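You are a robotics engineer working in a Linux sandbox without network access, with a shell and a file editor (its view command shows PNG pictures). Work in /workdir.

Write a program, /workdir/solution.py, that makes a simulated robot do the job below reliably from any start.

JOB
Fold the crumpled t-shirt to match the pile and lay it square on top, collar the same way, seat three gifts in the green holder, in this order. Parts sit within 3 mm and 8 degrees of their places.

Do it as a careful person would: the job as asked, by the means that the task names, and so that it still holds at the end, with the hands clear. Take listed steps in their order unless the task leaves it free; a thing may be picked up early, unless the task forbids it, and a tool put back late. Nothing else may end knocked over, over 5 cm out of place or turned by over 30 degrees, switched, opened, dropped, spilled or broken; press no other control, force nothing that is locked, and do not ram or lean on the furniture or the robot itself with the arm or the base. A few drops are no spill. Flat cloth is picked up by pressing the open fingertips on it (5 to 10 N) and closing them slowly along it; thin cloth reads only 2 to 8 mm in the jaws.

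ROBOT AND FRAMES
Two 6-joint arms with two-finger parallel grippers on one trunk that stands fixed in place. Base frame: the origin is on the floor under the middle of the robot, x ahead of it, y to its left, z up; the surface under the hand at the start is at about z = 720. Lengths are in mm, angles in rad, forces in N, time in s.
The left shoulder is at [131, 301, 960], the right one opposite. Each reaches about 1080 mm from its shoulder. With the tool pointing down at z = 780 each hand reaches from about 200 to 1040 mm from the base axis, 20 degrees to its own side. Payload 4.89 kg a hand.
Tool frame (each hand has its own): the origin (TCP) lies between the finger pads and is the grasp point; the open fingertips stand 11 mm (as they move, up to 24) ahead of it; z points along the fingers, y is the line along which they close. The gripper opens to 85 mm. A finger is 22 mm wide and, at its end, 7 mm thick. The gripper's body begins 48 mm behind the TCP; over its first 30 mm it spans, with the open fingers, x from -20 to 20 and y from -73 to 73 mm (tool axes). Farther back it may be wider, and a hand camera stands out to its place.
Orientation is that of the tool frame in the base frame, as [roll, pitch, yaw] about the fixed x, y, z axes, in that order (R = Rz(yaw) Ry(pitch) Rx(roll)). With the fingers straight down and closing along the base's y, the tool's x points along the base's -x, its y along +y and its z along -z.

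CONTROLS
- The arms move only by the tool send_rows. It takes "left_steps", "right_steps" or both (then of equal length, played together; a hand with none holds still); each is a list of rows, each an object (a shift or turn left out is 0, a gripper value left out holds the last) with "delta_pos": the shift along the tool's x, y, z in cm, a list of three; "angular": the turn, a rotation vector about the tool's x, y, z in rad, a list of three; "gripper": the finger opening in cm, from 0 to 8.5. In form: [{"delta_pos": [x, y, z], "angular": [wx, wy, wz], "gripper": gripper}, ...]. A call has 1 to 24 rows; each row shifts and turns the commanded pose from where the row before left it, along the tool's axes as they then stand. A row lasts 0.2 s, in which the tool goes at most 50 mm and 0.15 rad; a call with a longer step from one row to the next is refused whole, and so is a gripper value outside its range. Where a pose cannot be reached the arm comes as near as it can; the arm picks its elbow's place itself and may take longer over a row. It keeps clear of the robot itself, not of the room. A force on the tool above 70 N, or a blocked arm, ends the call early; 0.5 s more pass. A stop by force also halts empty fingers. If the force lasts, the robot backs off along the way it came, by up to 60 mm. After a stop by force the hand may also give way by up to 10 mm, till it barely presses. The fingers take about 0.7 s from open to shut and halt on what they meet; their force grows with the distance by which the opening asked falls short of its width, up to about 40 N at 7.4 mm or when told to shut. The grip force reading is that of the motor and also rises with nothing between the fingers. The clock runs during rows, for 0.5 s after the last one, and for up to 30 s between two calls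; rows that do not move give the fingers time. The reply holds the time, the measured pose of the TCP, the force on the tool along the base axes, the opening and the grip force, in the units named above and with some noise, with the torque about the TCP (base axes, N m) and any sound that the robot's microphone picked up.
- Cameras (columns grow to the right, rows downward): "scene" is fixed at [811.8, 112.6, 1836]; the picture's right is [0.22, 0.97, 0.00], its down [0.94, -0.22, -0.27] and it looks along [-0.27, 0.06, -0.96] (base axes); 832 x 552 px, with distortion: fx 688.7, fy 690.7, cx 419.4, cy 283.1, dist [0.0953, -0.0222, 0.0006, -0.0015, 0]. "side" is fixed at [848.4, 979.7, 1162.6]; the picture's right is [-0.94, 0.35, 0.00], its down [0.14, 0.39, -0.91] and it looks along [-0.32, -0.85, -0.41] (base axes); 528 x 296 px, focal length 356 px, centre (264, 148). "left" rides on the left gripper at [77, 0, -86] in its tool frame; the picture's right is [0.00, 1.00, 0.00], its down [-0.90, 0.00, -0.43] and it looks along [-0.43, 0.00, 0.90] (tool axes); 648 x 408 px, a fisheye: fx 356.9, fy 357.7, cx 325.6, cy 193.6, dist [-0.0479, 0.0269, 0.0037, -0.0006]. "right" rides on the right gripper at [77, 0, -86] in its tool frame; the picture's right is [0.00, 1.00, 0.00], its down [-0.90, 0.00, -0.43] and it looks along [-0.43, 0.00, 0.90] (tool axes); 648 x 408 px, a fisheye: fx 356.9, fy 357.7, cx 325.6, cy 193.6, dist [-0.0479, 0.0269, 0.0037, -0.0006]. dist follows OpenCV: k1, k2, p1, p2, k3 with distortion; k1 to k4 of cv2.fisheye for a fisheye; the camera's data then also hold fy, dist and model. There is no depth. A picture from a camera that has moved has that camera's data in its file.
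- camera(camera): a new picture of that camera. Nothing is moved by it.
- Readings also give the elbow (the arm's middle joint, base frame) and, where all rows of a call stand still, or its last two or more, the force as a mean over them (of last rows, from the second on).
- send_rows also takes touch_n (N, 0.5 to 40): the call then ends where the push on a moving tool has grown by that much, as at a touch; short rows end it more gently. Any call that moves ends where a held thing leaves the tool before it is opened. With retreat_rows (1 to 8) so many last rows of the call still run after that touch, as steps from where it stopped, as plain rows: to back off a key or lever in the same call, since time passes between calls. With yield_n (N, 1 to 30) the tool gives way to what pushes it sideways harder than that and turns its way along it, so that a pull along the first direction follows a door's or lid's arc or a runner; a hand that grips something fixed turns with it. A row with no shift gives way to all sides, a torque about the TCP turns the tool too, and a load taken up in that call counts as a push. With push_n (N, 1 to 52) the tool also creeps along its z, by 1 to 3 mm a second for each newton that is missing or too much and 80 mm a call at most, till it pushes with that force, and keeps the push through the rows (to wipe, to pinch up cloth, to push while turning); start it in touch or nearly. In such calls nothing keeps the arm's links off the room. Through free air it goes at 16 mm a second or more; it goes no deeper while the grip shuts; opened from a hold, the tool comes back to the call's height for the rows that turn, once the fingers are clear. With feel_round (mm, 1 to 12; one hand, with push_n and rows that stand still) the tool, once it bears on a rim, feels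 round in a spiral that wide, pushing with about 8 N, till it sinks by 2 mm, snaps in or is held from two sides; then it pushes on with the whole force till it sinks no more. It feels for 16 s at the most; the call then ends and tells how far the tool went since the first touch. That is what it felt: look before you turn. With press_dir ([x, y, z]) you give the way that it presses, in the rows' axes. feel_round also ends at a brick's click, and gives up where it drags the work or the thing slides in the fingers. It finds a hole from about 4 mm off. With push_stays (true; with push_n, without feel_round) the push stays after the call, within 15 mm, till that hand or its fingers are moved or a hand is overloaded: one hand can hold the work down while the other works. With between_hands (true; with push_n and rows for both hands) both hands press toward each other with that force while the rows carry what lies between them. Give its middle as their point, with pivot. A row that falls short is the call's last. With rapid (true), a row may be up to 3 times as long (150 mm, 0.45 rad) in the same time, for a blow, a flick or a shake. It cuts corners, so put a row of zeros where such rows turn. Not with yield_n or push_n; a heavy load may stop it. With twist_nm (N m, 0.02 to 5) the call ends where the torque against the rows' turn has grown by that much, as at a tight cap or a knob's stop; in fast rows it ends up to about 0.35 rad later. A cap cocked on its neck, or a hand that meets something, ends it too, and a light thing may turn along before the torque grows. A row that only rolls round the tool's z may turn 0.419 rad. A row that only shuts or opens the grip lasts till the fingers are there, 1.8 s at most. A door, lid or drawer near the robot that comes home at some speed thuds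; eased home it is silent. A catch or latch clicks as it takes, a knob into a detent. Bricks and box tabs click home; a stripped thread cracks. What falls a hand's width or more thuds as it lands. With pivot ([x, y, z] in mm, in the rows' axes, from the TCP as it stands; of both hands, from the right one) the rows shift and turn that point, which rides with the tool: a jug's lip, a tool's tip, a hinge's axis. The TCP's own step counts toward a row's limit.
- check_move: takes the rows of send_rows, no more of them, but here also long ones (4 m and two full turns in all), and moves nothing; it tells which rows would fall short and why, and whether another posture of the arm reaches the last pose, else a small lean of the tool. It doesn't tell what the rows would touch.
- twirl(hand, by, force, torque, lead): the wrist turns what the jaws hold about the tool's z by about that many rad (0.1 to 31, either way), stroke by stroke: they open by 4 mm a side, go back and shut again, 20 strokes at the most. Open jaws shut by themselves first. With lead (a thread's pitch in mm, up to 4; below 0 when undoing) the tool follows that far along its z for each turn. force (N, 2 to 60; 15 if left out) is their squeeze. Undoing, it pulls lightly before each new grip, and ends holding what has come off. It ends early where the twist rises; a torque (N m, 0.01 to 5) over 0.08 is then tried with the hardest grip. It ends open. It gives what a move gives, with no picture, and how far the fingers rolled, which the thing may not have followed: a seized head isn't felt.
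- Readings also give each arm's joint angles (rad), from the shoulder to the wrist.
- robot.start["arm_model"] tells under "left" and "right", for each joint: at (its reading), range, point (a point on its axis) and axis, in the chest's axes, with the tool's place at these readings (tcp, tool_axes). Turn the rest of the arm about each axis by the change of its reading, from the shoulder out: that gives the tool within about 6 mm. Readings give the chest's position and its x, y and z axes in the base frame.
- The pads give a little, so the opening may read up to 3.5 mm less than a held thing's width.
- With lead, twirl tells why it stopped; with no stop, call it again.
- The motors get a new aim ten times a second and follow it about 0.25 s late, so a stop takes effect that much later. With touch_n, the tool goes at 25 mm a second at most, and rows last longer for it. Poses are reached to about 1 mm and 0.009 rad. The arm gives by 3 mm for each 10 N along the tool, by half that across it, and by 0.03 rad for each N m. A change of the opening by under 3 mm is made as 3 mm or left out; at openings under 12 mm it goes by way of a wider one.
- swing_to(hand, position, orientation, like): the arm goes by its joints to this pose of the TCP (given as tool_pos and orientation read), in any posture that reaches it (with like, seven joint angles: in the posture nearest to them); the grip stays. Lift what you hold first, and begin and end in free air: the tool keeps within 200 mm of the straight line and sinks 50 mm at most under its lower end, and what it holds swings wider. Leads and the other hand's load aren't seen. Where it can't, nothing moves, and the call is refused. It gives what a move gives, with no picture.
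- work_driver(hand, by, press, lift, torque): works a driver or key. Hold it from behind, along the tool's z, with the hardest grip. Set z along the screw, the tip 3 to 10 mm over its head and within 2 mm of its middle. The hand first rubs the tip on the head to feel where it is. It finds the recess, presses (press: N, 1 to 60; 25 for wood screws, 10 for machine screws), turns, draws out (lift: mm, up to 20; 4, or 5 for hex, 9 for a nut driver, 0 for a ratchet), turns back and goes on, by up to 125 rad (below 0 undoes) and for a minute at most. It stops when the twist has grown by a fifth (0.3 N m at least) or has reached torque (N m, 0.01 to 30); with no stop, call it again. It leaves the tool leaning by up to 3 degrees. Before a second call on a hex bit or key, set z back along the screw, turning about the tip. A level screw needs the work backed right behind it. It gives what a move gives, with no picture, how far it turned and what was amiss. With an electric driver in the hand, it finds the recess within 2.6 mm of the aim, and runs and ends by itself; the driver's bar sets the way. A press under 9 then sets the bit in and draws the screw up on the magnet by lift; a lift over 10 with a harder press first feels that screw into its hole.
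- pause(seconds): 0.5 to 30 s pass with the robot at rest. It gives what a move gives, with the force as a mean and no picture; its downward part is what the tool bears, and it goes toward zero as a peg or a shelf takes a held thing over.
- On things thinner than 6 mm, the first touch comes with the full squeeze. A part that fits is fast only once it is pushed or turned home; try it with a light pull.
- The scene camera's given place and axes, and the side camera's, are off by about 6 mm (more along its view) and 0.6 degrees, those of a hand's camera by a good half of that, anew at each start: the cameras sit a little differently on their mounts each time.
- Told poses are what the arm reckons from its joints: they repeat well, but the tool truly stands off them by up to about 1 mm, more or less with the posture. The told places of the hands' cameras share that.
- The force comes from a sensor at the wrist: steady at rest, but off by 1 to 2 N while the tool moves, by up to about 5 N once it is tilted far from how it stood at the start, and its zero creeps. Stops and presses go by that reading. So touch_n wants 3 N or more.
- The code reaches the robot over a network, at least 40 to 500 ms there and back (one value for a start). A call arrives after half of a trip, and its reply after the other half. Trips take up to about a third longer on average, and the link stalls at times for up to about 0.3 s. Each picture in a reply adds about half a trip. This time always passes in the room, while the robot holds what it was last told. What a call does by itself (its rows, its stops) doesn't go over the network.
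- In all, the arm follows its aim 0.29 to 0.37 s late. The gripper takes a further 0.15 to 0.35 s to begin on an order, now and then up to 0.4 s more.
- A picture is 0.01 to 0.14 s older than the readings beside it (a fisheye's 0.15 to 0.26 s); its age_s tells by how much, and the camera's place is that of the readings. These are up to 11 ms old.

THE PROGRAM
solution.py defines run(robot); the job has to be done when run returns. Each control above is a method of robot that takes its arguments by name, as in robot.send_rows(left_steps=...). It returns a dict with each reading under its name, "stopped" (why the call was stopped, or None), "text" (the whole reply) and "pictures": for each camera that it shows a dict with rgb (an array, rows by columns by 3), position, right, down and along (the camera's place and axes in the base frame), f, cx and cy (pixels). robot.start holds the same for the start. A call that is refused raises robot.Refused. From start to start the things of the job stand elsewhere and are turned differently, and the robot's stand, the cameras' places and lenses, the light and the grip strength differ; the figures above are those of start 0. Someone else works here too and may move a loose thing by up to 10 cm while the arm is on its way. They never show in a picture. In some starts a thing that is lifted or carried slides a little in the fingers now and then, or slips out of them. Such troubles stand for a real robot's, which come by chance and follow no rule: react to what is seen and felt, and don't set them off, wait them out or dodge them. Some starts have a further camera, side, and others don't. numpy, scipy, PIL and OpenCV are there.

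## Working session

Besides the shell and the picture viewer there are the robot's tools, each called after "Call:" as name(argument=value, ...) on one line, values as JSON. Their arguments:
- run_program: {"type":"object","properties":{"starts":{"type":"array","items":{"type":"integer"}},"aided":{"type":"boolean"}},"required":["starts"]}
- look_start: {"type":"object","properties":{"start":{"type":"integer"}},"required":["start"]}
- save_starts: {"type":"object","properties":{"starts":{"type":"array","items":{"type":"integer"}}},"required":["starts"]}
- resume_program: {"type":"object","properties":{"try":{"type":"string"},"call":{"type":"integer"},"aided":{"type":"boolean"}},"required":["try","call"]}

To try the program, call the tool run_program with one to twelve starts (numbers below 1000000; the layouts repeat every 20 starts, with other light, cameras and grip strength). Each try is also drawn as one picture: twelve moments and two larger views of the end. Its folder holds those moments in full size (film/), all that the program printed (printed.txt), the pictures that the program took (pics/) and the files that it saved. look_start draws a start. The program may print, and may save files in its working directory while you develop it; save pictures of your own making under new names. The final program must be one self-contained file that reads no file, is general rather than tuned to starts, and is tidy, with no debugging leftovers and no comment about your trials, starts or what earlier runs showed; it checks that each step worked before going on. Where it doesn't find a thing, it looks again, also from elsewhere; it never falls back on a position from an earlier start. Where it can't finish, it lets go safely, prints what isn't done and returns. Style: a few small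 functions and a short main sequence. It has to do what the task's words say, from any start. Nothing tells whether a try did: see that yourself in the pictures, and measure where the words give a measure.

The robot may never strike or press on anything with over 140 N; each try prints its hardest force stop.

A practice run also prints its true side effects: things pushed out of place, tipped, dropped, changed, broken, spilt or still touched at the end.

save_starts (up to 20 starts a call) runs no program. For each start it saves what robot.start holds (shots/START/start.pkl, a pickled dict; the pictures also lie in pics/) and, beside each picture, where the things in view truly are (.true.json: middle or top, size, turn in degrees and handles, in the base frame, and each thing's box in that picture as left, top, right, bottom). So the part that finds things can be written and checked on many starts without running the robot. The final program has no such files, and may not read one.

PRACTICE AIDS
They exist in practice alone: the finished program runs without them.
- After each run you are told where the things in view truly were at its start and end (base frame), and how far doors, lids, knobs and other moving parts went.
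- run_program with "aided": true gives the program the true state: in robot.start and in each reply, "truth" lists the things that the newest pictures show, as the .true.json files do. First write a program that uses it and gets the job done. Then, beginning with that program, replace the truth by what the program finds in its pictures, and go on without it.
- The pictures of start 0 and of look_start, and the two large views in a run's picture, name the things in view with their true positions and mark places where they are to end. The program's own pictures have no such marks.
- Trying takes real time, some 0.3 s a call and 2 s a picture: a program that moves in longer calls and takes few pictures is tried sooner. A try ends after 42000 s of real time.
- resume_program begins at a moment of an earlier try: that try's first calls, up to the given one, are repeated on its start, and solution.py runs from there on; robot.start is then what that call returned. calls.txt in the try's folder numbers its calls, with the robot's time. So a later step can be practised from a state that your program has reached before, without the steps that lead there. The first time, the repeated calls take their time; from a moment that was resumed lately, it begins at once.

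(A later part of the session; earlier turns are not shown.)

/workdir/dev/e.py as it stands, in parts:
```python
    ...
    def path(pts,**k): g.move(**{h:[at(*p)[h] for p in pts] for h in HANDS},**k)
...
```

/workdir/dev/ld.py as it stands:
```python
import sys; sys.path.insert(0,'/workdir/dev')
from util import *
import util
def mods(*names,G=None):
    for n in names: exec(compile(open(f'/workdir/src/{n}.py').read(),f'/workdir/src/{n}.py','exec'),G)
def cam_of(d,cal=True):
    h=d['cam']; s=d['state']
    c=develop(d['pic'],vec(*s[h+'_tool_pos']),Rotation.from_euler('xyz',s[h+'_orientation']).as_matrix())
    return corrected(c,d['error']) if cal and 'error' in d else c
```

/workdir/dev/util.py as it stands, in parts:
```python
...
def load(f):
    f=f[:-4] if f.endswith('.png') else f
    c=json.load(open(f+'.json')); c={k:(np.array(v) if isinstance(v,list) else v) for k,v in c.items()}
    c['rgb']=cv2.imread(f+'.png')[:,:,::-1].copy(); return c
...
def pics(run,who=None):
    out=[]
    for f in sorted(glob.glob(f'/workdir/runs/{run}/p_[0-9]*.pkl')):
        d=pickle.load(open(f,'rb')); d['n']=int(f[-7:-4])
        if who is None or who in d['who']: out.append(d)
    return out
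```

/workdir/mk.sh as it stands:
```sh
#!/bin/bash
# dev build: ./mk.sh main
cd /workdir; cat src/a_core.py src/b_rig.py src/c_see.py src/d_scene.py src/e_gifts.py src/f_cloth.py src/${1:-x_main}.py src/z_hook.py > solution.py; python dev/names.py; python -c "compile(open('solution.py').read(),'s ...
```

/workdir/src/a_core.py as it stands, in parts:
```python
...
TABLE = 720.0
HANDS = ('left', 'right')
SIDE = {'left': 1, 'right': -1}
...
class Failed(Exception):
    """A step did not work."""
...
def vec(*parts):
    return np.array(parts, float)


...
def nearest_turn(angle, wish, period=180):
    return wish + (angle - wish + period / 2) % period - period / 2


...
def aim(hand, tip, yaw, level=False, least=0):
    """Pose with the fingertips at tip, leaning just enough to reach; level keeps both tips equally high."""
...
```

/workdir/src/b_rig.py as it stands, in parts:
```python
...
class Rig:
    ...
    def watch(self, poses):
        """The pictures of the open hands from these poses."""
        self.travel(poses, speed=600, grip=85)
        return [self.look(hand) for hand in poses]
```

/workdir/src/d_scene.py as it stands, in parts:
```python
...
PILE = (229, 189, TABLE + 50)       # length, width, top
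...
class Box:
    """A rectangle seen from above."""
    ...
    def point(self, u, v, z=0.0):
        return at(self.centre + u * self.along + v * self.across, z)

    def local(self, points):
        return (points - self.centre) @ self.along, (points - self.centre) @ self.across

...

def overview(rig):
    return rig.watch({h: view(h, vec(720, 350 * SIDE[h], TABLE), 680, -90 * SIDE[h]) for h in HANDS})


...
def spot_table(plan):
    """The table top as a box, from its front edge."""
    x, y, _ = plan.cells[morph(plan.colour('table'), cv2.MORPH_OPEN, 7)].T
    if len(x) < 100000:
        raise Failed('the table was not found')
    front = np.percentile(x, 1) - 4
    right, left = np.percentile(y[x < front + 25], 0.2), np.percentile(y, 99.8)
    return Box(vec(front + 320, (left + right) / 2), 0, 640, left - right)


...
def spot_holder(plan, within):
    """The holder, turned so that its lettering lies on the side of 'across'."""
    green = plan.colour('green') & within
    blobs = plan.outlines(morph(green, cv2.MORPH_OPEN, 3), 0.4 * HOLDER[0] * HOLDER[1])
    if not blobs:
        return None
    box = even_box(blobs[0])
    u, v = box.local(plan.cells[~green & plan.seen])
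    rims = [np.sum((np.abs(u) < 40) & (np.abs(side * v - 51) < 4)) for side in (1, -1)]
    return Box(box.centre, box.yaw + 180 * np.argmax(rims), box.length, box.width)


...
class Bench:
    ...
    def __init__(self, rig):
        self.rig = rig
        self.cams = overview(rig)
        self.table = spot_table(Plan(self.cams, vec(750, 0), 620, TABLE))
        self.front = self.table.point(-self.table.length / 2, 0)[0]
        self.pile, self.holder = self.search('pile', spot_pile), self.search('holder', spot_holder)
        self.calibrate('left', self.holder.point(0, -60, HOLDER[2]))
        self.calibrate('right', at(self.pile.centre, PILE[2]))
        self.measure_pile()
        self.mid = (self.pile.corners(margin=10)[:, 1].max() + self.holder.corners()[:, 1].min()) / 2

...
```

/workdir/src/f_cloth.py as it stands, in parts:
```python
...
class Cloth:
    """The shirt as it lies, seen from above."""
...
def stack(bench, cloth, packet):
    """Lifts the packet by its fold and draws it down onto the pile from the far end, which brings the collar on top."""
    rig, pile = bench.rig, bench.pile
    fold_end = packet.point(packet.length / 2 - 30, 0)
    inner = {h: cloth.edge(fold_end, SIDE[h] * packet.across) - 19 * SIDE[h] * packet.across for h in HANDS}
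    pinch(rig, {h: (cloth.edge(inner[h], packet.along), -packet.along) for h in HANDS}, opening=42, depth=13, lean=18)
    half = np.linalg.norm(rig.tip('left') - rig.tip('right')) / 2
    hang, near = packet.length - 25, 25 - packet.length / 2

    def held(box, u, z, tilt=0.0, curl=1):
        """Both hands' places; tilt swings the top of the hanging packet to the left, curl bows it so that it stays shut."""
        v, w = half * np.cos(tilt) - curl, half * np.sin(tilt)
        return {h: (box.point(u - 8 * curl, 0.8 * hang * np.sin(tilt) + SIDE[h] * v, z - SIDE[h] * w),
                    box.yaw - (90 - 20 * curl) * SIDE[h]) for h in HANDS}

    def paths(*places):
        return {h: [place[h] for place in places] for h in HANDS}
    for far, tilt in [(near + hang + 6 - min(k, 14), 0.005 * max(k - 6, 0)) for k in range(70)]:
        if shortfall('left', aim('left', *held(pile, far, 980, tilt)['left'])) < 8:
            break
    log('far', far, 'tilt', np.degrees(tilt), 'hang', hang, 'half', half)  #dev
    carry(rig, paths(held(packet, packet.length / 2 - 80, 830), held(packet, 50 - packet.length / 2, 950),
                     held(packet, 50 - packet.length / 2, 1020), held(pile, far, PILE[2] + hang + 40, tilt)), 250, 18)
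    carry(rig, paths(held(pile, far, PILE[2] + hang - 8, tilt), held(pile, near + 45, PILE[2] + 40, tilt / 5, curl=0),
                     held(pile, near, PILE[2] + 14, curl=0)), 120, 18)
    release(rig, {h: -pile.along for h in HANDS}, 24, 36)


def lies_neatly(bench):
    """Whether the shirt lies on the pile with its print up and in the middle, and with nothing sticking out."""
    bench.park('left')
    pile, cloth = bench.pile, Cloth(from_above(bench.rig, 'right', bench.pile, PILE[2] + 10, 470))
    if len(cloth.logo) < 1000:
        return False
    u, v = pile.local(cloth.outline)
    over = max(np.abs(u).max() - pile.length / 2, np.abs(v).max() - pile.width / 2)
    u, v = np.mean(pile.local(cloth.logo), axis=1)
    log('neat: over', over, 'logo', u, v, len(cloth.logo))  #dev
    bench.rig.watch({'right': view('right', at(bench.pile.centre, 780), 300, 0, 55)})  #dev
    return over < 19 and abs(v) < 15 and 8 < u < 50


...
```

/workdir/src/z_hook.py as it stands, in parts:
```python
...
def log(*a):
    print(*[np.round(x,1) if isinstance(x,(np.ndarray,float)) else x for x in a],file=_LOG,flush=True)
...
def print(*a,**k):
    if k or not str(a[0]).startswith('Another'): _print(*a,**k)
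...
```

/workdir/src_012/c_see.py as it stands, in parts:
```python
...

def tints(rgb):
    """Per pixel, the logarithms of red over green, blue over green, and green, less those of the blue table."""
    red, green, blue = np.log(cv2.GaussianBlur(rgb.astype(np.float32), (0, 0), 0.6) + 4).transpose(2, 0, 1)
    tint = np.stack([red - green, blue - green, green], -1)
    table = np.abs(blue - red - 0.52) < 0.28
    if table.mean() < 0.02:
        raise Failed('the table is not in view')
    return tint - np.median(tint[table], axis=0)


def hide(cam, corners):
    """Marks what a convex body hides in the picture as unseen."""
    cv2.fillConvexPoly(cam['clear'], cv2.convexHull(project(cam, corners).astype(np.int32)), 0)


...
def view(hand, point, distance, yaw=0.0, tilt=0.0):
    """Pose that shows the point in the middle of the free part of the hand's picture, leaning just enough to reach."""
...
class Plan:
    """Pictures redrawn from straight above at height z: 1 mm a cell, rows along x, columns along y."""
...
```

```bash
cd /workdir && python - <<'E'
s=open('src/c_see.py').read()
old=s[s.index("def tints"):s.index("def hide")]
new='''def tints(rgb):
    """Per pixel, the logarithms of red over green, blue over green, and green, less those of the table."""
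    red, green, blue = np.log(cv2.GaussianBlur(rgb.astype(np.float32), (0, 0), 0.6) + 4).transpose(2, 0, 1)
    tint = np.stack([red - green, blue - green, green], -1)
    # Whatever the camera's colour cast, the table is the bluest large thing in view.
    table = np.abs(blue - red - np.percentile(blue - red, 91)) < 0.15
    return tint - np.median(tint[table], axis=0)


'''
open('src/c_see.py','w').write(s.replace(old,new))
E
cat > dev/cast2.py <<'E'
import glob,cv2,numpy as np,re,os
worst=[]
for run in sorted(glob.glob('runs/01[5-8]_*')):
    for f in sorted(glob.glob(run+f'/pics/*_left.png')+glob.glob(run+f'/pics/*_right.png')):
        if '/000_' in f: continue
        im=cv2.imread(f)[::2,::2,::-1]
        r,g,b=np.log(cv2.GaussianBlur(im.astype(np.float32),(0,0),.6)+4).transpose(2,0,1)
        T=np.stack([r-g,b-g,g],-1)
        t=np.abs(b-r-.52)<.28; u=np.abs(b-r-np.percentile(b-r,91))<.15
        if t.mean()>.02: worst.append((np.abs(np.median(T[t],0)-np.median(T[u],0)).max(),u.mean(),f))
print(len(worst),sorted(worst)[-5:],min(w[1] for w in worst))
E
python dev/cast2.py
```

```text
2190 [(np.float32(0.005520344), np.float64(0.2818324860808521), 'runs/018_start493/pics/013_left.png'), (np.float32(0.0057616234), np.float64(0.3953794480755265), 'runs/016_start337/pics/023_right.png'), (np.float32(0.011340141), np.float64(0.19852941176470587), 'runs/018_start494/pics/130_right.png'), (np.float32(0.012886524), np.float64(0.19377874606632778), 'runs/015_start279/pics/140_right.png'), (np.float32(0.026780128), np.float64(0.17259743403534253), 'runs/015_start265/pics/140_right.png')] 0.15049322198015008
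```

Call:
save_starts(starts=[1000,1001,1002,1003,1004,1005,1006,1007,1008,1009,1010,1011,1012,1013,1014,1015,1016,1017,1018,1019])

```text
shots/1000: start.pkl, pics/000_scene.true.json, pics/000_right.true.json, pics/000_left.true.json, pics/000_side.true.json
shots/1001: start.pkl, pics/000_scene.true.json, pics/000_right.true.json, pics/000_left.true.json, pics/000_side.true.json
shots/1002: start.pkl, pics/000_scene.true.json, pics/000_right.true.json, pics/000_left.true.json, pics/000_side.true.json
shots/1003: start.pkl, pics/000_scene.true.json, pics/000_right.true.json, pics/000_left.true.json, pics/000_side.true.json
shots/1004: start.pkl, pics/000_scene.true.json, pics/000_right.true.json, pics/000_left.true.json, pics/000_side.true.json
shots/1005: start.pkl, pics/000_scene.true.json, pics/000_right.true.json, pics/000_left.true.json, pics/000_side.true.json
shots/1006: start.pkl, pics/000_scene.true.json, pics/000_right.true.json, pics/000_left.true.json, pics/000_side.true.json
shots/1007: start.pkl, pics/000_scene.true.json, pics/000_right.true.json, pics/000_left.true.json, pics/000_side.true.json
shots/1008: start.pkl, pics/000_scene.true.json, pics/000_right.true.json, pics/000_left.true.json, pics/000_side.true.json
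shots/1009: start.pkl, pics/000_scene.true.json, pics/000_right.true.json, pics/000_left.true.json, pics/000_side.true.json
shots/1010: start.pkl, pics/000_scene.true.json, pics/000_right.true.json, pics/000_left.true.json, pics/000_side.true.json
shots/1011: start.pkl, pics/000_scene.true.json, pics/000_right.true.json, pics/000_left.true.json, pics/000_side.true.json
shots/1012: start.pkl, pics/000_scene.true.json, pics/000_right.true.json, pics/000_left.true.json, pics/000_side.true.json
shots/1013: start.pkl, pics/000_scene.true.json, pics/000_right.true.json, pics/000_left.true.json, pics/000_side.true.json
shots/1014: start.pkl, pics/000_scene.true.json, pics/000_right.true.json, pics/000_left.true.json, pics/000_side.true.json
shots/1015: start.pkl, pics/000_scene.true.json, pics/000_right.true.json, pics/000_left.true.json, pics/000_side.true.json
shots/1016: start.pkl, pics/000_scene.true.json, pics/000_right.true.json, pics/000_left.true.json, pics/000_side.true.json
shots/1017: start.pkl, pics/000_scene.true.json, pics/000_right.true.json, pics/000_left.true.json, pics/000_side.true.json
shots/1018: start.pkl, pics/000_scene.true.json, pics/000_right.true.json, pics/000_left.true.json, pics/000_side.true.json
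shots/1019: start.pkl, pics/000_scene.true.json, pics/000_right.true.json, pics/000_left.true.json, pics/000_side.true.json
```

Call:
save_starts(starts=[1020,1021,1022,1023,1024,1025,1026,1027,1028,1029,1030,1031,1032,1033,1034,1035,1036,1037,1038,1039])

```text
shots/1020: start.pkl, pics/000_scene.true.json, pics/000_right.true.json, pics/000_left.true.json, pics/000_side.true.json
shots/1021: start.pkl, pics/000_scene.true.json, pics/000_right.true.json, pics/000_left.true.json, pics/000_side.true.json
shots/1022: start.pkl, pics/000_scene.true.json, pics/000_right.true.json, pics/000_left.true.json, pics/000_side.true.json
shots/1023: start.pkl, pics/000_scene.true.json, pics/000_right.true.json, pics/000_left.true.json, pics/000_side.true.json
shots/1024: start.pkl, pics/000_scene.true.json, pics/000_right.true.json, pics/000_left.true.json, pics/000_side.true.json
shots/1025: start.pkl, pics/000_scene.true.json, pics/000_right.true.json, pics/000_left.true.json, pics/000_side.true.json
shots/1026: start.pkl, pics/000_scene.true.json, pics/000_right.true.json, pics/000_left.true.json, pics/000_side.true.json
shots/1027: start.pkl, pics/000_scene.true.json, pics/000_right.true.json, pics/000_left.true.json, pics/000_side.true.json
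shots/1028: start.pkl, pics/000_scene.true.json, pics/000_right.true.json, pics/000_left.true.json, pics/000_side.true.json
shots/1029: start.pkl, pics/000_scene.true.json, pics/000_right.true.json, pics/000_left.true.json, pics/000_side.true.json
shots/1030: start.pkl, pics/000_scene.true.json, pics/000_right.true.json, pics/000_left.true.json, pics/000_side.true.json
shots/1031: start.pkl, pics/000_scene.true.json, pics/000_right.true.json, pics/000_left.true.json, pics/000_side.true.json
shots/1032: start.pkl, pics/000_scene.true.json, pics/000_right.true.json, pics/000_left.true.json, pics/000_side.true.json
shots/1033: start.pkl, pics/000_scene.true.json, pics/000_right.true.json, pics/000_left.true.json, pics/000_side.true.json
shots/1034: start.pkl, pics/000_scene.true.json, pics/000_right.true.json, pics/000_left.true.json, pics/000_side.true.json
shots/1035: start.pkl, pics/000_scene.true.json, pics/000_right.true.json, pics/000_left.true.json, pics/000_side.true.json
shots/1036: start.pkl, pics/000_scene.true.json, pics/000_right.true.json, pics/000_left.true.json, pics/000_side.true.json
shots/1037: start.pkl, pics/000_scene.true.json, pics/000_right.true.json, pics/000_left.true.json, pics/000_side.true.json
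shots/1038: start.pkl, pics/000_scene.true.json, pics/000_right.true.json, pics/000_left.true.json, pics/000_side.true.json
shots/1039: start.pkl, pics/000_scene.true.json, pics/000_right.true.json, pics/000_left.true.json, pics/000_side.true.json
```

Call:
save_starts(starts=[1040,1041,1042,1043,1044,1045,1046,1047,1048,1049,1050,1051,1052,1053,1054,1055,1056,1057,1058,1059])

```text
shots/1040: start.pkl, pics/000_scene.true.json, pics/000_right.true.json, pics/000_left.true.json, pics/000_side.true.json
shots/1041: start.pkl, pics/000_scene.true.json, pics/000_right.true.json, pics/000_left.true.json, pics/000_side.true.json
shots/1042: start.pkl, pics/000_scene.true.json, pics/000_right.true.json, pics/000_left.true.json, pics/000_side.true.json
shots/1043: start.pkl, pics/000_scene.true.json, pics/000_right.true.json, pics/000_left.true.json, pics/000_side.true.json
shots/1044: start.pkl, pics/000_scene.true.json, pics/000_right.true.json, pics/000_left.true.json, pics/000_side.true.json
shots/1045: start.pkl, pics/000_scene.true.json, pics/000_right.true.json, pics/000_left.true.json, pics/000_side.true.json
shots/1046: start.pkl, pics/000_scene.true.json, pics/000_right.true.json, pics/000_left.true.json, pics/000_side.true.json
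shots/1047: start.pkl, pics/000_scene.true.json, pics/000_right.true.json, pics/000_left.true.json, pics/000_side.true.json
shots/1048: start.pkl, pics/000_scene.true.json, pics/000_right.true.json, pics/000_left.true.json, pics/000_side.true.json
shots/1049: start.pkl, pics/000_scene.true.json, pics/000_right.true.json, pics/000_left.true.json, pics/000_side.true.json
shots/1050: start.pkl, pics/000_scene.true.json, pics/000_right.true.json, pics/000_left.true.json, pics/000_side.true.json
shots/1051: start.pkl, pics/000_scene.true.json, pics/000_right.true.json, pics/000_left.true.json, pics/000_side.true.json
shots/1052: start.pkl, pics/000_scene.true.json, pics/000_right.true.json, pics/000_left.true.json, pics/000_side.true.json
shots/1053: start.pkl, pics/000_scene.true.json, pics/000_right.true.json, pics/000_left.true.json, pics/000_side.true.json
shots/1054: start.pkl, pics/000_scene.true.json, pics/000_right.true.json, pics/000_left.true.json, pics/000_side.true.json
shots/1055: start.pkl, pics/000_scene.true.json, pics/000_right.true.json, pics/000_left.true.json, pics/000_side.true.json
shots/1056: start.pkl, pics/000_scene.true.json, pics/000_right.true.json, pics/000_left.true.json, pics/000_side.true.json
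shots/1057: start.pkl, pics/000_scene.true.json, pics/000_right.true.json, pics/000_left.true.json, pics/000_side.true.json
shots/1058: start.pkl, pics/000_scene.true.json, pics/000_right.true.json, pics/000_left.true.json, pics/000_side.true.json
shots/1059: start.pkl, pics/000_scene.true.json, pics/000_right.true.json, pics/000_left.true.json, pics/000_side.true.json
```

```bash
cd /workdir && cat > dev/cast3.py <<'E'
import glob,cv2,numpy as np,re,os
out=[]
fs=glob.glob('shots/*/pics/000_left.png')+glob.glob('shots/*/pics/000_right.png')
seen=set()
for run in sorted(glob.glob('runs/*_start*')):
    s=run.split('start')[1]
    if s not in seen and int(s)>19: seen.add(s); fs+=glob.glob(run+'/pics/002_left.png')+glob.glob(run+'/pics/003_right.png')
for f in fs:
    im=cv2.imread(f)[...,::-1]
    r,g,b=np.log(cv2.GaussianBlur(im.astype(np.float32),(0,0),.6)+4).transpose(2,0,1)
    T=np.stack([r-g,b-g,g],-1); u=np.abs(b-r-np.percentile(b-r,96))<.15
    G=im[...,1].astype(np.float32); noise=np.median(np.abs(G-cv2.GaussianBlur(G,(0,0),1.5))[u])
    e=np.percentile(np.abs(cv2.Laplacian(cv2.GaussianBlur(G,(0,0),.7),cv2.CV_32F)),99.5)
    out.append((*np.median(T[u],0),noise,e,(im.max(2)>252).mean(),f))
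A=np.array([o[:6] for o in out]); print(len(A))
for k,n in enumerate(('r-g','b-g','g','noise','sharp','clip')):
    o=np.argsort(A[:,k]); print(n,np.round(np.percentile(A[:,k],[0,1,5,50,95,99,100]),2),[out[i][6].replace('/pics/','/') for i in (o[0],o[1],o[-2],o[-1])])
E
python dev/cast3.py
```

```text
358
r-g [-0.43 -0.39 -0.35 -0.3  -0.24 -0.19 -0.08] ['runs/008_start46/003_right.png', 'shots/10/000_right.png', 'shots/1055/000_left.png', 'runs/018_start480/003_right.png']
b-g [0.07 0.11 0.13 0.18 0.25 0.27 0.3 ] ['runs/018_start480/003_right.png', 'shots/1040/000_right.png', 'shots/1056/000_left.png', 'shots/1033/000_right.png']
g [4.35 4.51 4.56 4.72 4.88 4.96 5.01] ['runs/010_start107/003_right.png', 'shots/1055/000_right.png', 'runs/013_start160/002_left.png', 'runs/007_start39/002_left.png']
noise [0.47 0.49 0.53 0.87 1.61 1.69 1.85] ['runs/010_start77/003_right.png', 'runs/010_start82/003_right.png', 'shots/1040/000_left.png', 'shots/1009/000_left.png']
sharp [14.19 18.39 21.85 31.85 47.14 54.16 56.66] ['shots/15/000_right.png', 'shots/1028/000_right.png', 'runs/011_start120/003_right.png', 'runs/011_start133/003_right.png']
clip [0.   0.   0.   0.   0.01 0.1  0.2 ] ['runs/018_start497/003_right.png', 'shots/1039/000_left.png', 'shots/3/000_left.png', 'runs/007_start39/002_left.png']
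```

```bash
cd /workdir && cat dev/tops.py; for r in runs/01[2458]_*; do echo -n "${r:5} "; grep -h '^mid\|^far\|^packet\|^neat' $r/log.txt | sed -e 's/mid.*pile//' -e 's/packet \[[^]]*\]/pk/' | tr '\n' ' ' | tr -s ' ' | cut -c1-260; echo; done
```

```text
exec(open('/workdir/dev/cl.py').read())
ims=[];ob=[]
for run in sorted(glob.glob(f'/workdir/runs/{sys.argv[1]}_start*')):
    run=os.path.basename(run); ds=pics(run,'lies_neatly'); txt=open(f'/workdir/runs/{run}/log.txt').read()
    for d in ds:
        if 'from_above' in d['who']:
            p=[q for q in pics(run,'measure_pile') if q['n']<d['n']][-1]
            c=vec(*re.search(r'pile \[ *(\S+) +(\S+)',txt).groups(),0)
            plan=Plan([cam_of(p)],c,200,762); pile=spot_pile(plan,plan.seen); k=pile.corners()
            ims.append(tile([d],pile.centre,150,300,780,f"{run[9:]} #{d['n']}",list(zip(k,np.roll(k,1,0)))))
        else:
            q=project(cam_of(d),at(pile.centre,780)).astype(int); im=d['pic']['rgb']; x=np.clip(q[0]-175,0,298); y=np.clip(q[1]-110,0,208)
            ims[-1]=np.vstack([ims[-1],cv2.resize(im[y:y+175,x:x+350][::-1,::-1],(300,150),interpolation=cv2.INTER_AREA)])
sheet(ims,6)
012_start140  [ 816.3 -234.5 0. ] 1.2 plan (72, 0) pk -5.2 232.1 183.9 0.9 far 122.0 tilt 0.0 hang 207.1 half 66.9 neat: over 11.0 logo 16.9 0.1 2506 

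012_start141  [ 691.4 -420.9 0. ] 5.4 plan (72, 20) pk -1.2 228.2 177.2 0.9 far 120.1 tilt 0.0 hang 203.2 half 64.7 neat: over 23.1 logo 23.2 -5.9 2388 

012_start142  [ 762.9 -327. 0. ] 13.7 plan (66, 20) pk -5.0 230.5 180.1 0.9 far 121.3 tilt 0.0 hang 205.5 half 60.0 neat: over 11.9 logo 15.1 -4.8 2482 

012_start143  [ 809.2 -291.1 0. ] 1.8 plan (72, -20) pk 0.6 226.1 183.5 0.9 far 119.0 tilt 0.0 hang 201.1 half 64.5 neat: over 7.0 logo 27.1 -1.6 2530 

012_start146  [ 845.6 -256.5 0. ] 18.6 plan (66, 0) pk 0.0 229.0 185.0 0.9 far 120.5 tilt 0.0 hang 204.0 half 64.4 neat: over 10.3 logo 24.6 5.7 2506 

012_start147  [ 851.5 -356.1 0. ] 10.0 plan (72, -20) pk -0.0 229.0 181.0 0.9 far 106.5 tilt 5.4 hang 204.0 half 66.5 neat: over 11.6 logo 27.0 2.0 2448 

012_start148  [ 824. -340.5 0. ] 20.1 plan (66, -20) pk 2.1 224.4 186.8 0.9 far 118.2 tilt 0.0 hang 199.4 half 68.7 neat: over 13.6 logo 12.7 1.7 2635 

012_start151  [ 786.3 -444.5 0. ] 1.2 plan (72, 0) pk 0.0 232.0 176.0 0.9 far 108.0 tilt 18.0 hang 207.0 half 63.8 neat: over 16.2 logo 13.3 9.1 2522 pk 3.4 224.9 174.0 0.9 far 104.4 tilt 18.0 hang 199.9 half 62.9 neat: over 13.7 logo 22.8 12.2 2702 

012_start153  [ 799. -280.8 0. ] 20.3 plan (72, 20) pk -2.5 229.3 184.6 0.9 far 120.6 tilt 0.0 hang 204.3 half 70.1 neat: over 11.3 logo 18.8 10.8 2441 

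012_start154  [ 802.8 -157.9 0. ] -0.7 plan (72, 20) pk -0.0 221.0 185.0 0.9 far 116.5 tilt 0.0 hang 196.0 half 64.6 neat: over 17.0 logo 13.6 -4.4 2507 pk -1.8 225.6 175.3 0.9 far 118.8 tilt 0.0 hang 200.6 half 63.6 neat: over 16.2 logo 26.4 -5.8 2497 

012_start157  [ 755.6 -453.1 0. ] -2.2 plan (72, -20) pk 2.3 220.9 183.9 0.9 far 102.5 tilt 13.2 hang 195.9 half 66.9 neat: over 12.3 logo 23.5 -1.1 2473 

012_start159  [ 852. -356.8 0. ] 11.7 plan (72, 0) 

014_start211 
014_start231 
014_start251 
015_start261  [ 691.5 -422.3 0. ] 5.9 pk -1.7 223.8 171.0 0.9 far 117.9 tilt 0.0 hang 198.8 half 63.4 neat: over 14.7 logo 25.9 -7.9 2517 

015_start264  [ 803.7 -322.3 0. ] 10.7 pk 1.4 221.6 176.7 0.9 far 116.8 tilt 0.0 hang 196.6 half 62.9 neat: over 7.5 logo 19.1 1.4 2618 

015_start265  [ 798.3 -225.2 0. ] 2.4 pk -2.4 221.9 181.2 0.9 far 117.0 tilt 0.0 hang 196.9 half 68.0 neat: over 7.9 logo 14.3 -0.1 2500 

015_start269  [ 786. -322.3 0. ] 2.4 pk 0.6 222.9 167.2 0.9 far 117.5 tilt 0.0 hang 197.9 half 59.3 neat: over 10.0 logo 24.9 7.7 2543 

015_start270  [ 775.9 -244. 0. ] -0.6 pk -1.7 223.1 171.8 0.9 far 117.6 tilt 0.0 hang 198.1 half 60.7 neat: over 7.1 logo 21.0 -12.9 2614 

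015_start271  [ 785. -445.7 0. ] 1.8 pk -4.1 230.0 175.1 0.9 far 107.0 tilt 18.0 hang 205.0 half 66.4 neat: over 13.0 logo 19.2 16.7 2464 pk -1.0 227.4 177.6 0.9 far 105.7 tilt 18.0 hang 202.4 half 64.2 neat: over 13.3 logo 25.4 10.9 2495 

015_start272  [ 794.6 -227.4 0. ] 3.7 pk -1.4 229.0 183.1 0.9 far 120.5 tilt 0.0 hang 204.0 half 67.5 neat: over 15.6 logo 22.3 -11.5 2488 

015_start275  [ 800.7 -316. 0. ] 8.3 pk -2.0 219.8 169.0 0.9 far 115.9 tilt 0.0 hang 194.8 half 61.1 neat: over 7.8 logo 12.9 -2.4 2556 

015_start276  [ 709.3 -444.1 0. ] 3.0 pk 0.0 224.0 181.0 0.9 far 118.0 tilt 0.0 hang 199.0 half 63.8 neat: over 9.2 logo 16.5 10.3 2588 

015_start277  [ 753.3 -453.6 0. ] -2.0 pk -1.4 225.4 174.7 0.9 far 104.7 tilt 17.5 hang 200.4 half 65.2 neat: over 13.9 logo 28.3 5.1 2548 

015_start278  [ 825.5 -283.6 0. ] 7.1 pk 0.0 232.0 172.0 0.9 far 122.0 tilt 0.0 hang 207.0 half 61.1 neat: over 9.9 logo 19.4 4.4 2551 

015_start279  [ 852.9 -355.4 0. ] 11.3 pk 1.8 227.3 189.2 0.9 far 105.6 tilt 5.2 hang 202.3 half 65.7 neat: over 11.3 logo 24.9 -8.0 2425 

018_start480 
018_start482  [ 762.6 -326.1 0. ] 13.3 pk 0.0 228.0 181.0 0.9 far 120.0 tilt 0.0 hang 203.0 half 63.1 neat: over 8.9 logo 20.6 -0.5 2585 

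018_start483  [ 810.1 -291.4 0. ] 1.8 pk -1.3 228.6 189.5 0.9 far 120.3 tilt 0.0 hang 203.6 half 67.8 neat: over 12.9 logo 23.0 -11.7 2552 

018_start484  [ 803.5 -321.9 0. ] 10.7 pk -0.0 227.0 181.0 0.9 far 119.5 tilt 0.0 hang 202.0 half 66.9 neat: over 10.3 logo 24.1 -2.7 2532 

018_start486  [ 844.3 -256.9 0. ] 18.6 pk -1.8 223.2 186.5 0.9 far 117.6 tilt 0.0 hang 198.2 half 66.2 neat: over 16.9 logo 14.7 -12.9 2590 

018_start487  [ 852.2 -356.3 0. ] 10.0 pk -0.0 230.0 180.0 0.9 far 107.0 tilt 7.4 hang 205.0 half 65.4 neat: over 9.8 logo 19.7 0.2 2617 

018_start488  [ 822.8 -340.5 0. ] 20.1 pk -1.1 224.3 184.3 0.9 far 118.1 tilt 0.0 hang 199.3 half 66.4 neat: over 20.6 logo 12.1 -10.4 2515 pk 0.0 231.0 179.0 0.9 far 121.5 tilt 0.0 hang 206.0 half 64.4 neat: over 21.4 logo 27.3 -8.2 2517 

018_start491  [ 786.1 -445. 0. ] 1.8 pk -1.6 224.4 179.1 0.9 far 104.2 tilt 18.0 hang 199.4 half 65.8 neat: over 14.5 logo 19.9 1.3 2539 

018_start493  [ 798. -280.8 0. ] 21.0 pk 0.0 223.0 181.0 0.9 far 117.5 tilt 0.0 hang 198.0 half 63.4 neat: over 9.3 logo 22.1 -10.8 2538 

018_start494  [ 803. -156.5 0. ] 0.0 pk -1.7 220.3 175.4 0.9 far 116.2 tilt 0.0 hang 195.3 half 62.3 neat: over 10.9 logo 13.8 10.7 2552 

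018_start497  [ 754.4 -454. 0. ] -2.1 pk -0.0 228.0 182.0 0.9 far 106.0 tilt 17.5 hang 203.0 half 66.8 neat: over 11.2 logo 19.5 0.9 2530 

018_start499  [ 850.1 -354.6 0. ] 11.4 pk -0.0 218.0 182.0 0.9 far 101.0 tilt 2.9 hang 193.0 half 66.4 neat: over 11.3 logo 17.8 -12.9 2543 
```

```bash
cd /workdir && python dev/tops.py 018 && python - <<'E'
import pickle,glob
d=pickle.load(open(sorted(glob.glob('/workdir/runs/018_start493/p_*.pkl'))[-1],'rb'))
for k,t in d['truth'].items():
    if 'shirt' in k: print(t)
E
```

```text
{'name': 't-shirt board', 'centre': [754.0, -294.0, 724.0], 'size': [210.0, 340.0, 8.0], 'yaw': -71.0, 'tilt': 0, 'foot_top_z': [720.0, 728.0]}
{'name': 'yellow t-shirt', 'centre': [793.0, -287.0, 786.0], 'corners': [[723.0, -389.0, 789.0], [927.0, -337.0, 778.0], [876.0, -178.0, 776.0], [674.0, -241.0, 787.0]], 'top_z': 810.0, 'own_corners': [[844.0, -228.0, 784.0], [859.0, -314.0, 774.0], [861.0, -315.0, 783.0], [836.0, -235.0, 784.0]], 'lies_open': 0.27, 'neck': [904.0, -249.0, 771.0]}
{'name': 'folded yellow t-shirt', 'centre': [800.0, -281.0, 759.0], 'size': [189.0, 229.0, 21.0], 'yaw': -70.0, 'tilt': 0, 'foot_top_z': [749.0, 770.0]}
```

View /workdir/view/a.png

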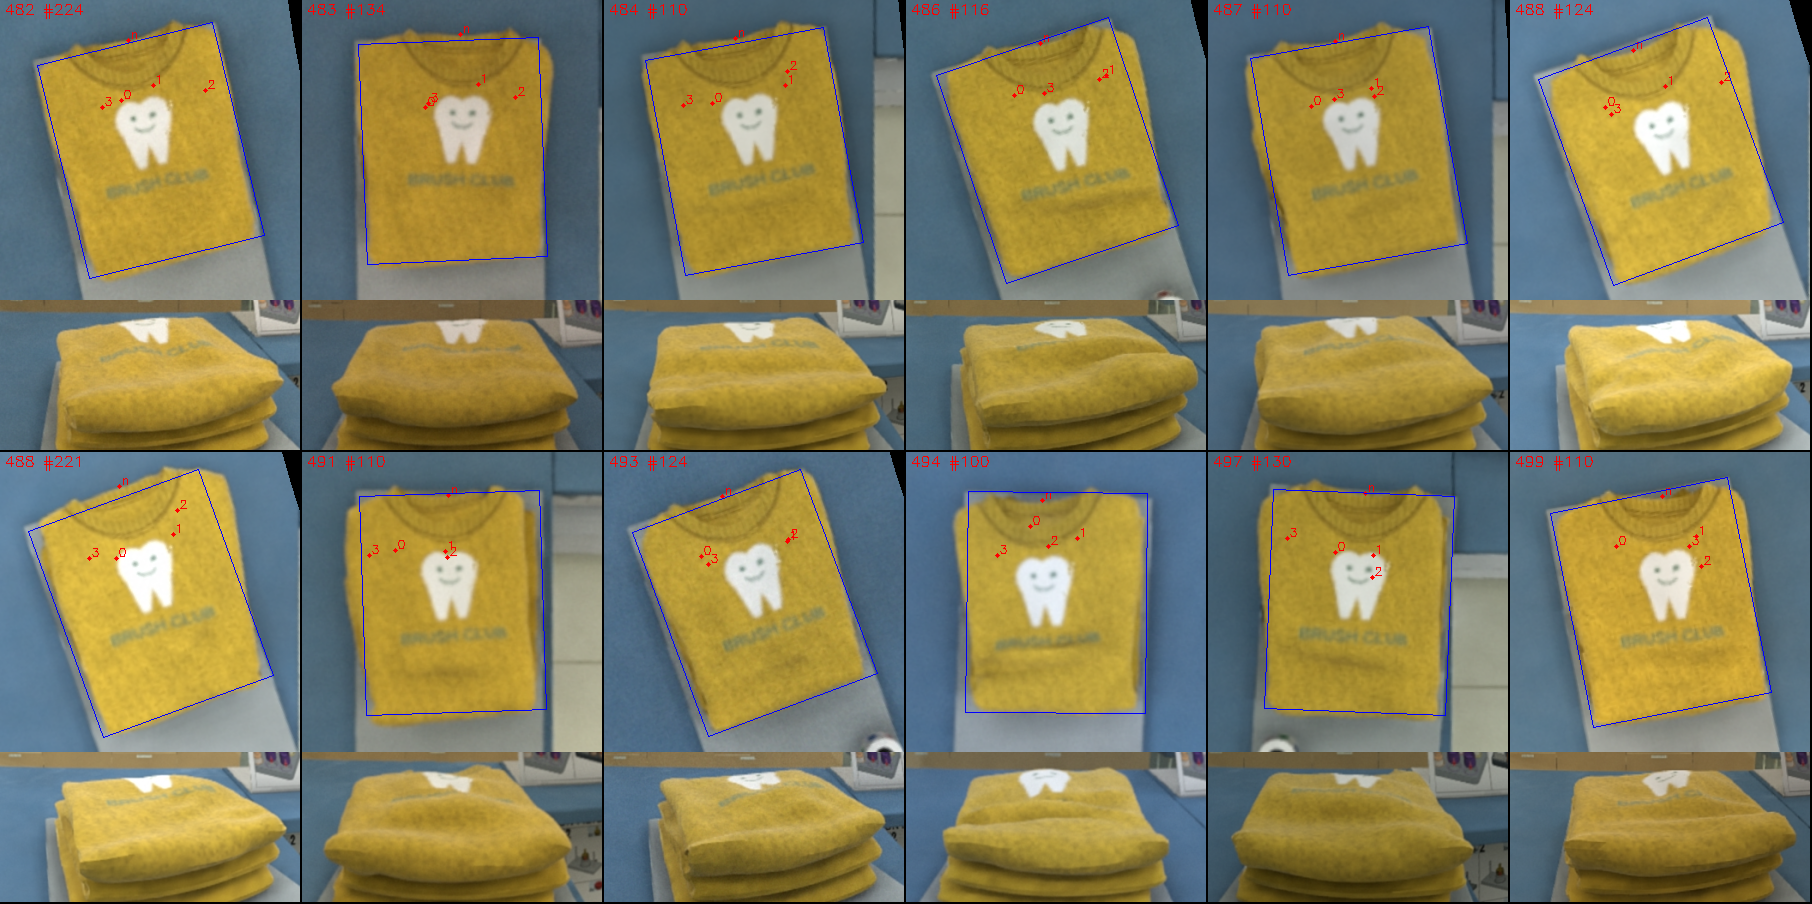

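```bash
cd /workdir && cat > dev/offs.py <<'E'
exec(open('/workdir/dev/cl.py').read())
rows=[]
for run in sorted(sum([glob.glob(f'/workdir/runs/{a}_start*') for a in sys.argv[1:]],[])):
    run=os.path.basename(run); txt=open(f'/workdir/runs/{run}/log.txt').read(); tilts=re.findall(r'^far \S+ tilt (\S+)',txt,re.M)
    for k,d in enumerate([d for d in pics(run,'lies_neatly') if 'from_above' in d['who']]):
        P=d['truth']['folded yellow t-shirt']; t=d['truth']['yellow t-shirt']; pile=Box(vec(*P['centre']),nearest_turn(P['yaw']+90,0),229,189)
        cloth=Cloth(Plan([cam_of(d)],pile.centre,200,780)); u,v=pile.local(cloth.outline)
        cu,cv=pile.local(np.array(t['corners'])); o=np.argsort(cu); nu,nv=pile.local(np.array(t['neck']))
        far=v[u>60]; 
        rows.append((pile.yaw,pile.centre[1],float(tilts[k]),cv[o[2:]].mean(),cv[o[:2]].mean(),nv,far.max()-94.5,-far.min()-94.5,cu[o[2:]].mean()-114.5,-cu[o[:2]].mean()-114.5,np.ptp(cv[o[2:]])))
        print(run[:3],run[9:],'yaw %3.0f y %4.0f tilt %4.1f | far %5.1f near %5.1f neck %5.1f | overL %4.0f overR %4.0f | ends %4.0f %4.0f | w %3.0f'%rows[-1])
A=np.array(rows); M=np.c_[np.ones(len(A)),A[:,0],A[:,2]]
for k,n in ((3,'far'),(4,'near'),(5,'neck')):
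    c=np.linalg.lstsq(M,A[:,k],rcond=None)[0]; print(n,np.round(c,2),'sd',(A[:,k]-M@c).std().round(1))
E
python dev/offs.py 015 018
```

```text
015 261 yaw   5 y -423 tilt  0.0 | far -14.0 near  -3.0 neck  -9.0 | overL   -6 overR    9 | ends  -12   -5 | w 179
015 264 yaw  10 y -322 tilt  0.0 | far  -4.5 near  -5.4 neck   1.9 | overL   -2 overR    1 | ends  -14   -4 | w 175
015 265 yaw   2 y -226 tilt  0.0 | far   3.6 near   0.8 neck  -3.7 | overL    1 overR    2 | ends  -18   -5 | w 186
015 269 yaw   3 y -324 tilt  0.0 | far  10.7 near  -1.7 neck  17.3 | overL    4 overR   -9 | ends  -13   -4 | w 165
015 270 yaw  -1 y -245 tilt  0.0 | far  -2.2 near   2.1 neck -13.1 | overL   -7 overR    0 | ends  -11   -8 | w 174
015 271 yaw   1 y -445 tilt 18.0 | far  27.4 near -10.1 neck  22.2 | overL    8 overR   -8 | ends  -20   -3 | w 162
015 271 yaw   1 y -445 tilt 18.0 | far  21.2 near  -6.1 neck  15.1 | overL    7 overR   -8 | ends   -9   -3 | w 164
015 272 yaw   5 y -229 tilt  0.0 | far  -9.1 near   4.4 neck -17.6 | overL   -7 overR    4 | ends  -10   -7 | w 176
015 275 yaw   8 y -317 tilt  0.0 | far   9.1 near  -0.7 neck   2.3 | overL    6 overR  -11 | ends  -25   -4 | w 180
015 276 yaw   2 y -445 tilt  0.0 | far   9.2 near   2.4 neck  20.4 | overL    7 overR  -12 | ends  -21   -2 | w 173
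015 277 yaw  -3 y -454 tilt 17.5 | far   9.3 near  -0.7 neck   8.9 | overL    0 overR  -10 | ends   -4   -5 | w 159
015 278 yaw   7 y -284 tilt  0.0 | far   2.9 near  -5.5 neck   7.8 | overL   -3 overR   -4 | ends  -11    1 | w 166
015 279 yaw  11 y -356 tilt  5.2 | far  -5.3 near  -2.1 neck  -5.9 | overL   -6 overR    3 | ends  -17   -2 | w 180
018 482 yaw  13 y -328 tilt  0.0 | far   6.3 near  -3.7 neck  -0.7 | overL    2 overR   -5 | ends  -13   -2 | w 174
018 483 yaw   2 y -292 tilt  0.0 | far  -3.1 near  -3.5 neck -11.9 | overL   -3 overR    8 | ends  -10   -1 | w 175
018 484 yaw  10 y -322 tilt  0.0 | far   9.1 near  -0.5 neck  -0.4 | overL    2 overR   -2 | ends  -10   -2 | w 175
018 486 yaw  18 y -258 tilt  0.0 | far -12.3 near   0.9 neck -16.0 | overL   -5 overR   11 | ends  -22   -6 | w 186
018 487 yaw  10 y -357 tilt  7.4 | far   6.5 near  -0.1 neck   5.1 | overL    5 overR   -7 | ends  -16   -3 | w 179
018 488 yaw  20 y -340 tilt  0.0 | far -13.1 near   8.1 neck  -8.7 | overL   -8 overR   16 | ends  -25   -3 | w 187
018 488 yaw  20 y -340 tilt  0.0 | far -18.8 near   6.7 neck -10.5 | overL   -7 overR   18 | ends  -10   -3 | w 195
018 491 yaw   1 y -445 tilt 18.0 | far  15.3 near   2.5 neck   2.2 | overL    8 overR   -9 | ends  -19   -2 | w 174
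018 493 yaw  20 y -281 tilt  0.0 | far -12.6 near   2.8 neck  -5.5 | overL   -6 overR    3 | ends  -11   -7 | w 167
018 494 yaw  -1 y -158 tilt  0.0 | far  12.6 near  -3.8 neck  16.7 | overL    8 overR  -10 | ends  -24   -9 | w 180
018 497 yaw  -3 y -454 tilt 17.5 | far  23.2 near  -3.0 neck  -0.4 | overL    8 overR   -9 | ends   -6   -0 | w 150
018 499 yaw  11 y -356 tilt  2.9 | far  -8.4 near  -0.8 neck -20.4 | overL   -4 overR    5 | ends  -21   -8 | w 176
far [ 5.11 -0.84  0.76] sd 7.5
near [-1.87  0.21 -0.09] sd 3.6
neck [ 2.37 -0.59  0.37] sd 10.3
```

```bash
cd /workdir && python - <<'E'
def sub(f,a,b):
    s=open(f).read(); assert s.count(a)==1,(f,a,s.count(a)); open(f,'w').write(s.replace(a,b))
f='src/f_cloth.py'
sub(f,'''    for far, tilt in [(near + hang''','''    # The collar end, which lands first, stays behind the hands' turn.
    landing = Box(pile.point(0, 0.7 * (pile.yaw - 6)), pile.yaw, 0, 0)
    for far, tilt in [(near + hang''')
sub(f,"aim('left', *held(pile, far, 980, tilt)","aim('left', *held(landing, far, 980, tilt)")
sub(f,"held(pile, far, PILE[2] + hang + 40, tilt)","held(landing, far, PILE[2] + hang + 40, tilt)")
sub(f,"held(pile, far, PILE[2] + hang - 8, tilt)","held(landing, far, PILE[2] + hang - 8, tilt)")
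sub(f,"over < 19 and","over < 20 and")
f='src/d_scene.py'
sub(f,'''def overview(rig):
    return rig.watch({h: view(h, vec(720, 350 * SIDE[h], TABLE), 680, -90 * SIDE[h]) for h in HANDS})''',
'''def overview(rig, distance=680):
    return rig.watch({h: view(h, vec(720, 350 * SIDE[h], TABLE), distance, -90 * SIDE[h]) for h in HANDS})''')
sub(f,'''        raise Failed('the table was not found')
    front''','''        return None
    front''')
sub(f,'''        self.cams = overview(rig)
        self.table = spot_table(Plan(self.cams, vec(750, 0), 620, TABLE))
''','''        for distance in (680, 600, 520):
            self.cams = overview(rig, distance)
            self.table = spot_table(Plan(self.cams, vec(750, 0), 620, TABLE))
            if self.table:
                break
        else:
            raise Failed('the table was not found')
''')
E
sed -i 's/^CAP=.*/CAP=[900,1500]/' src/z_hook.py; ./mk.sh x_final
```

```text
undefined []
unused []
```

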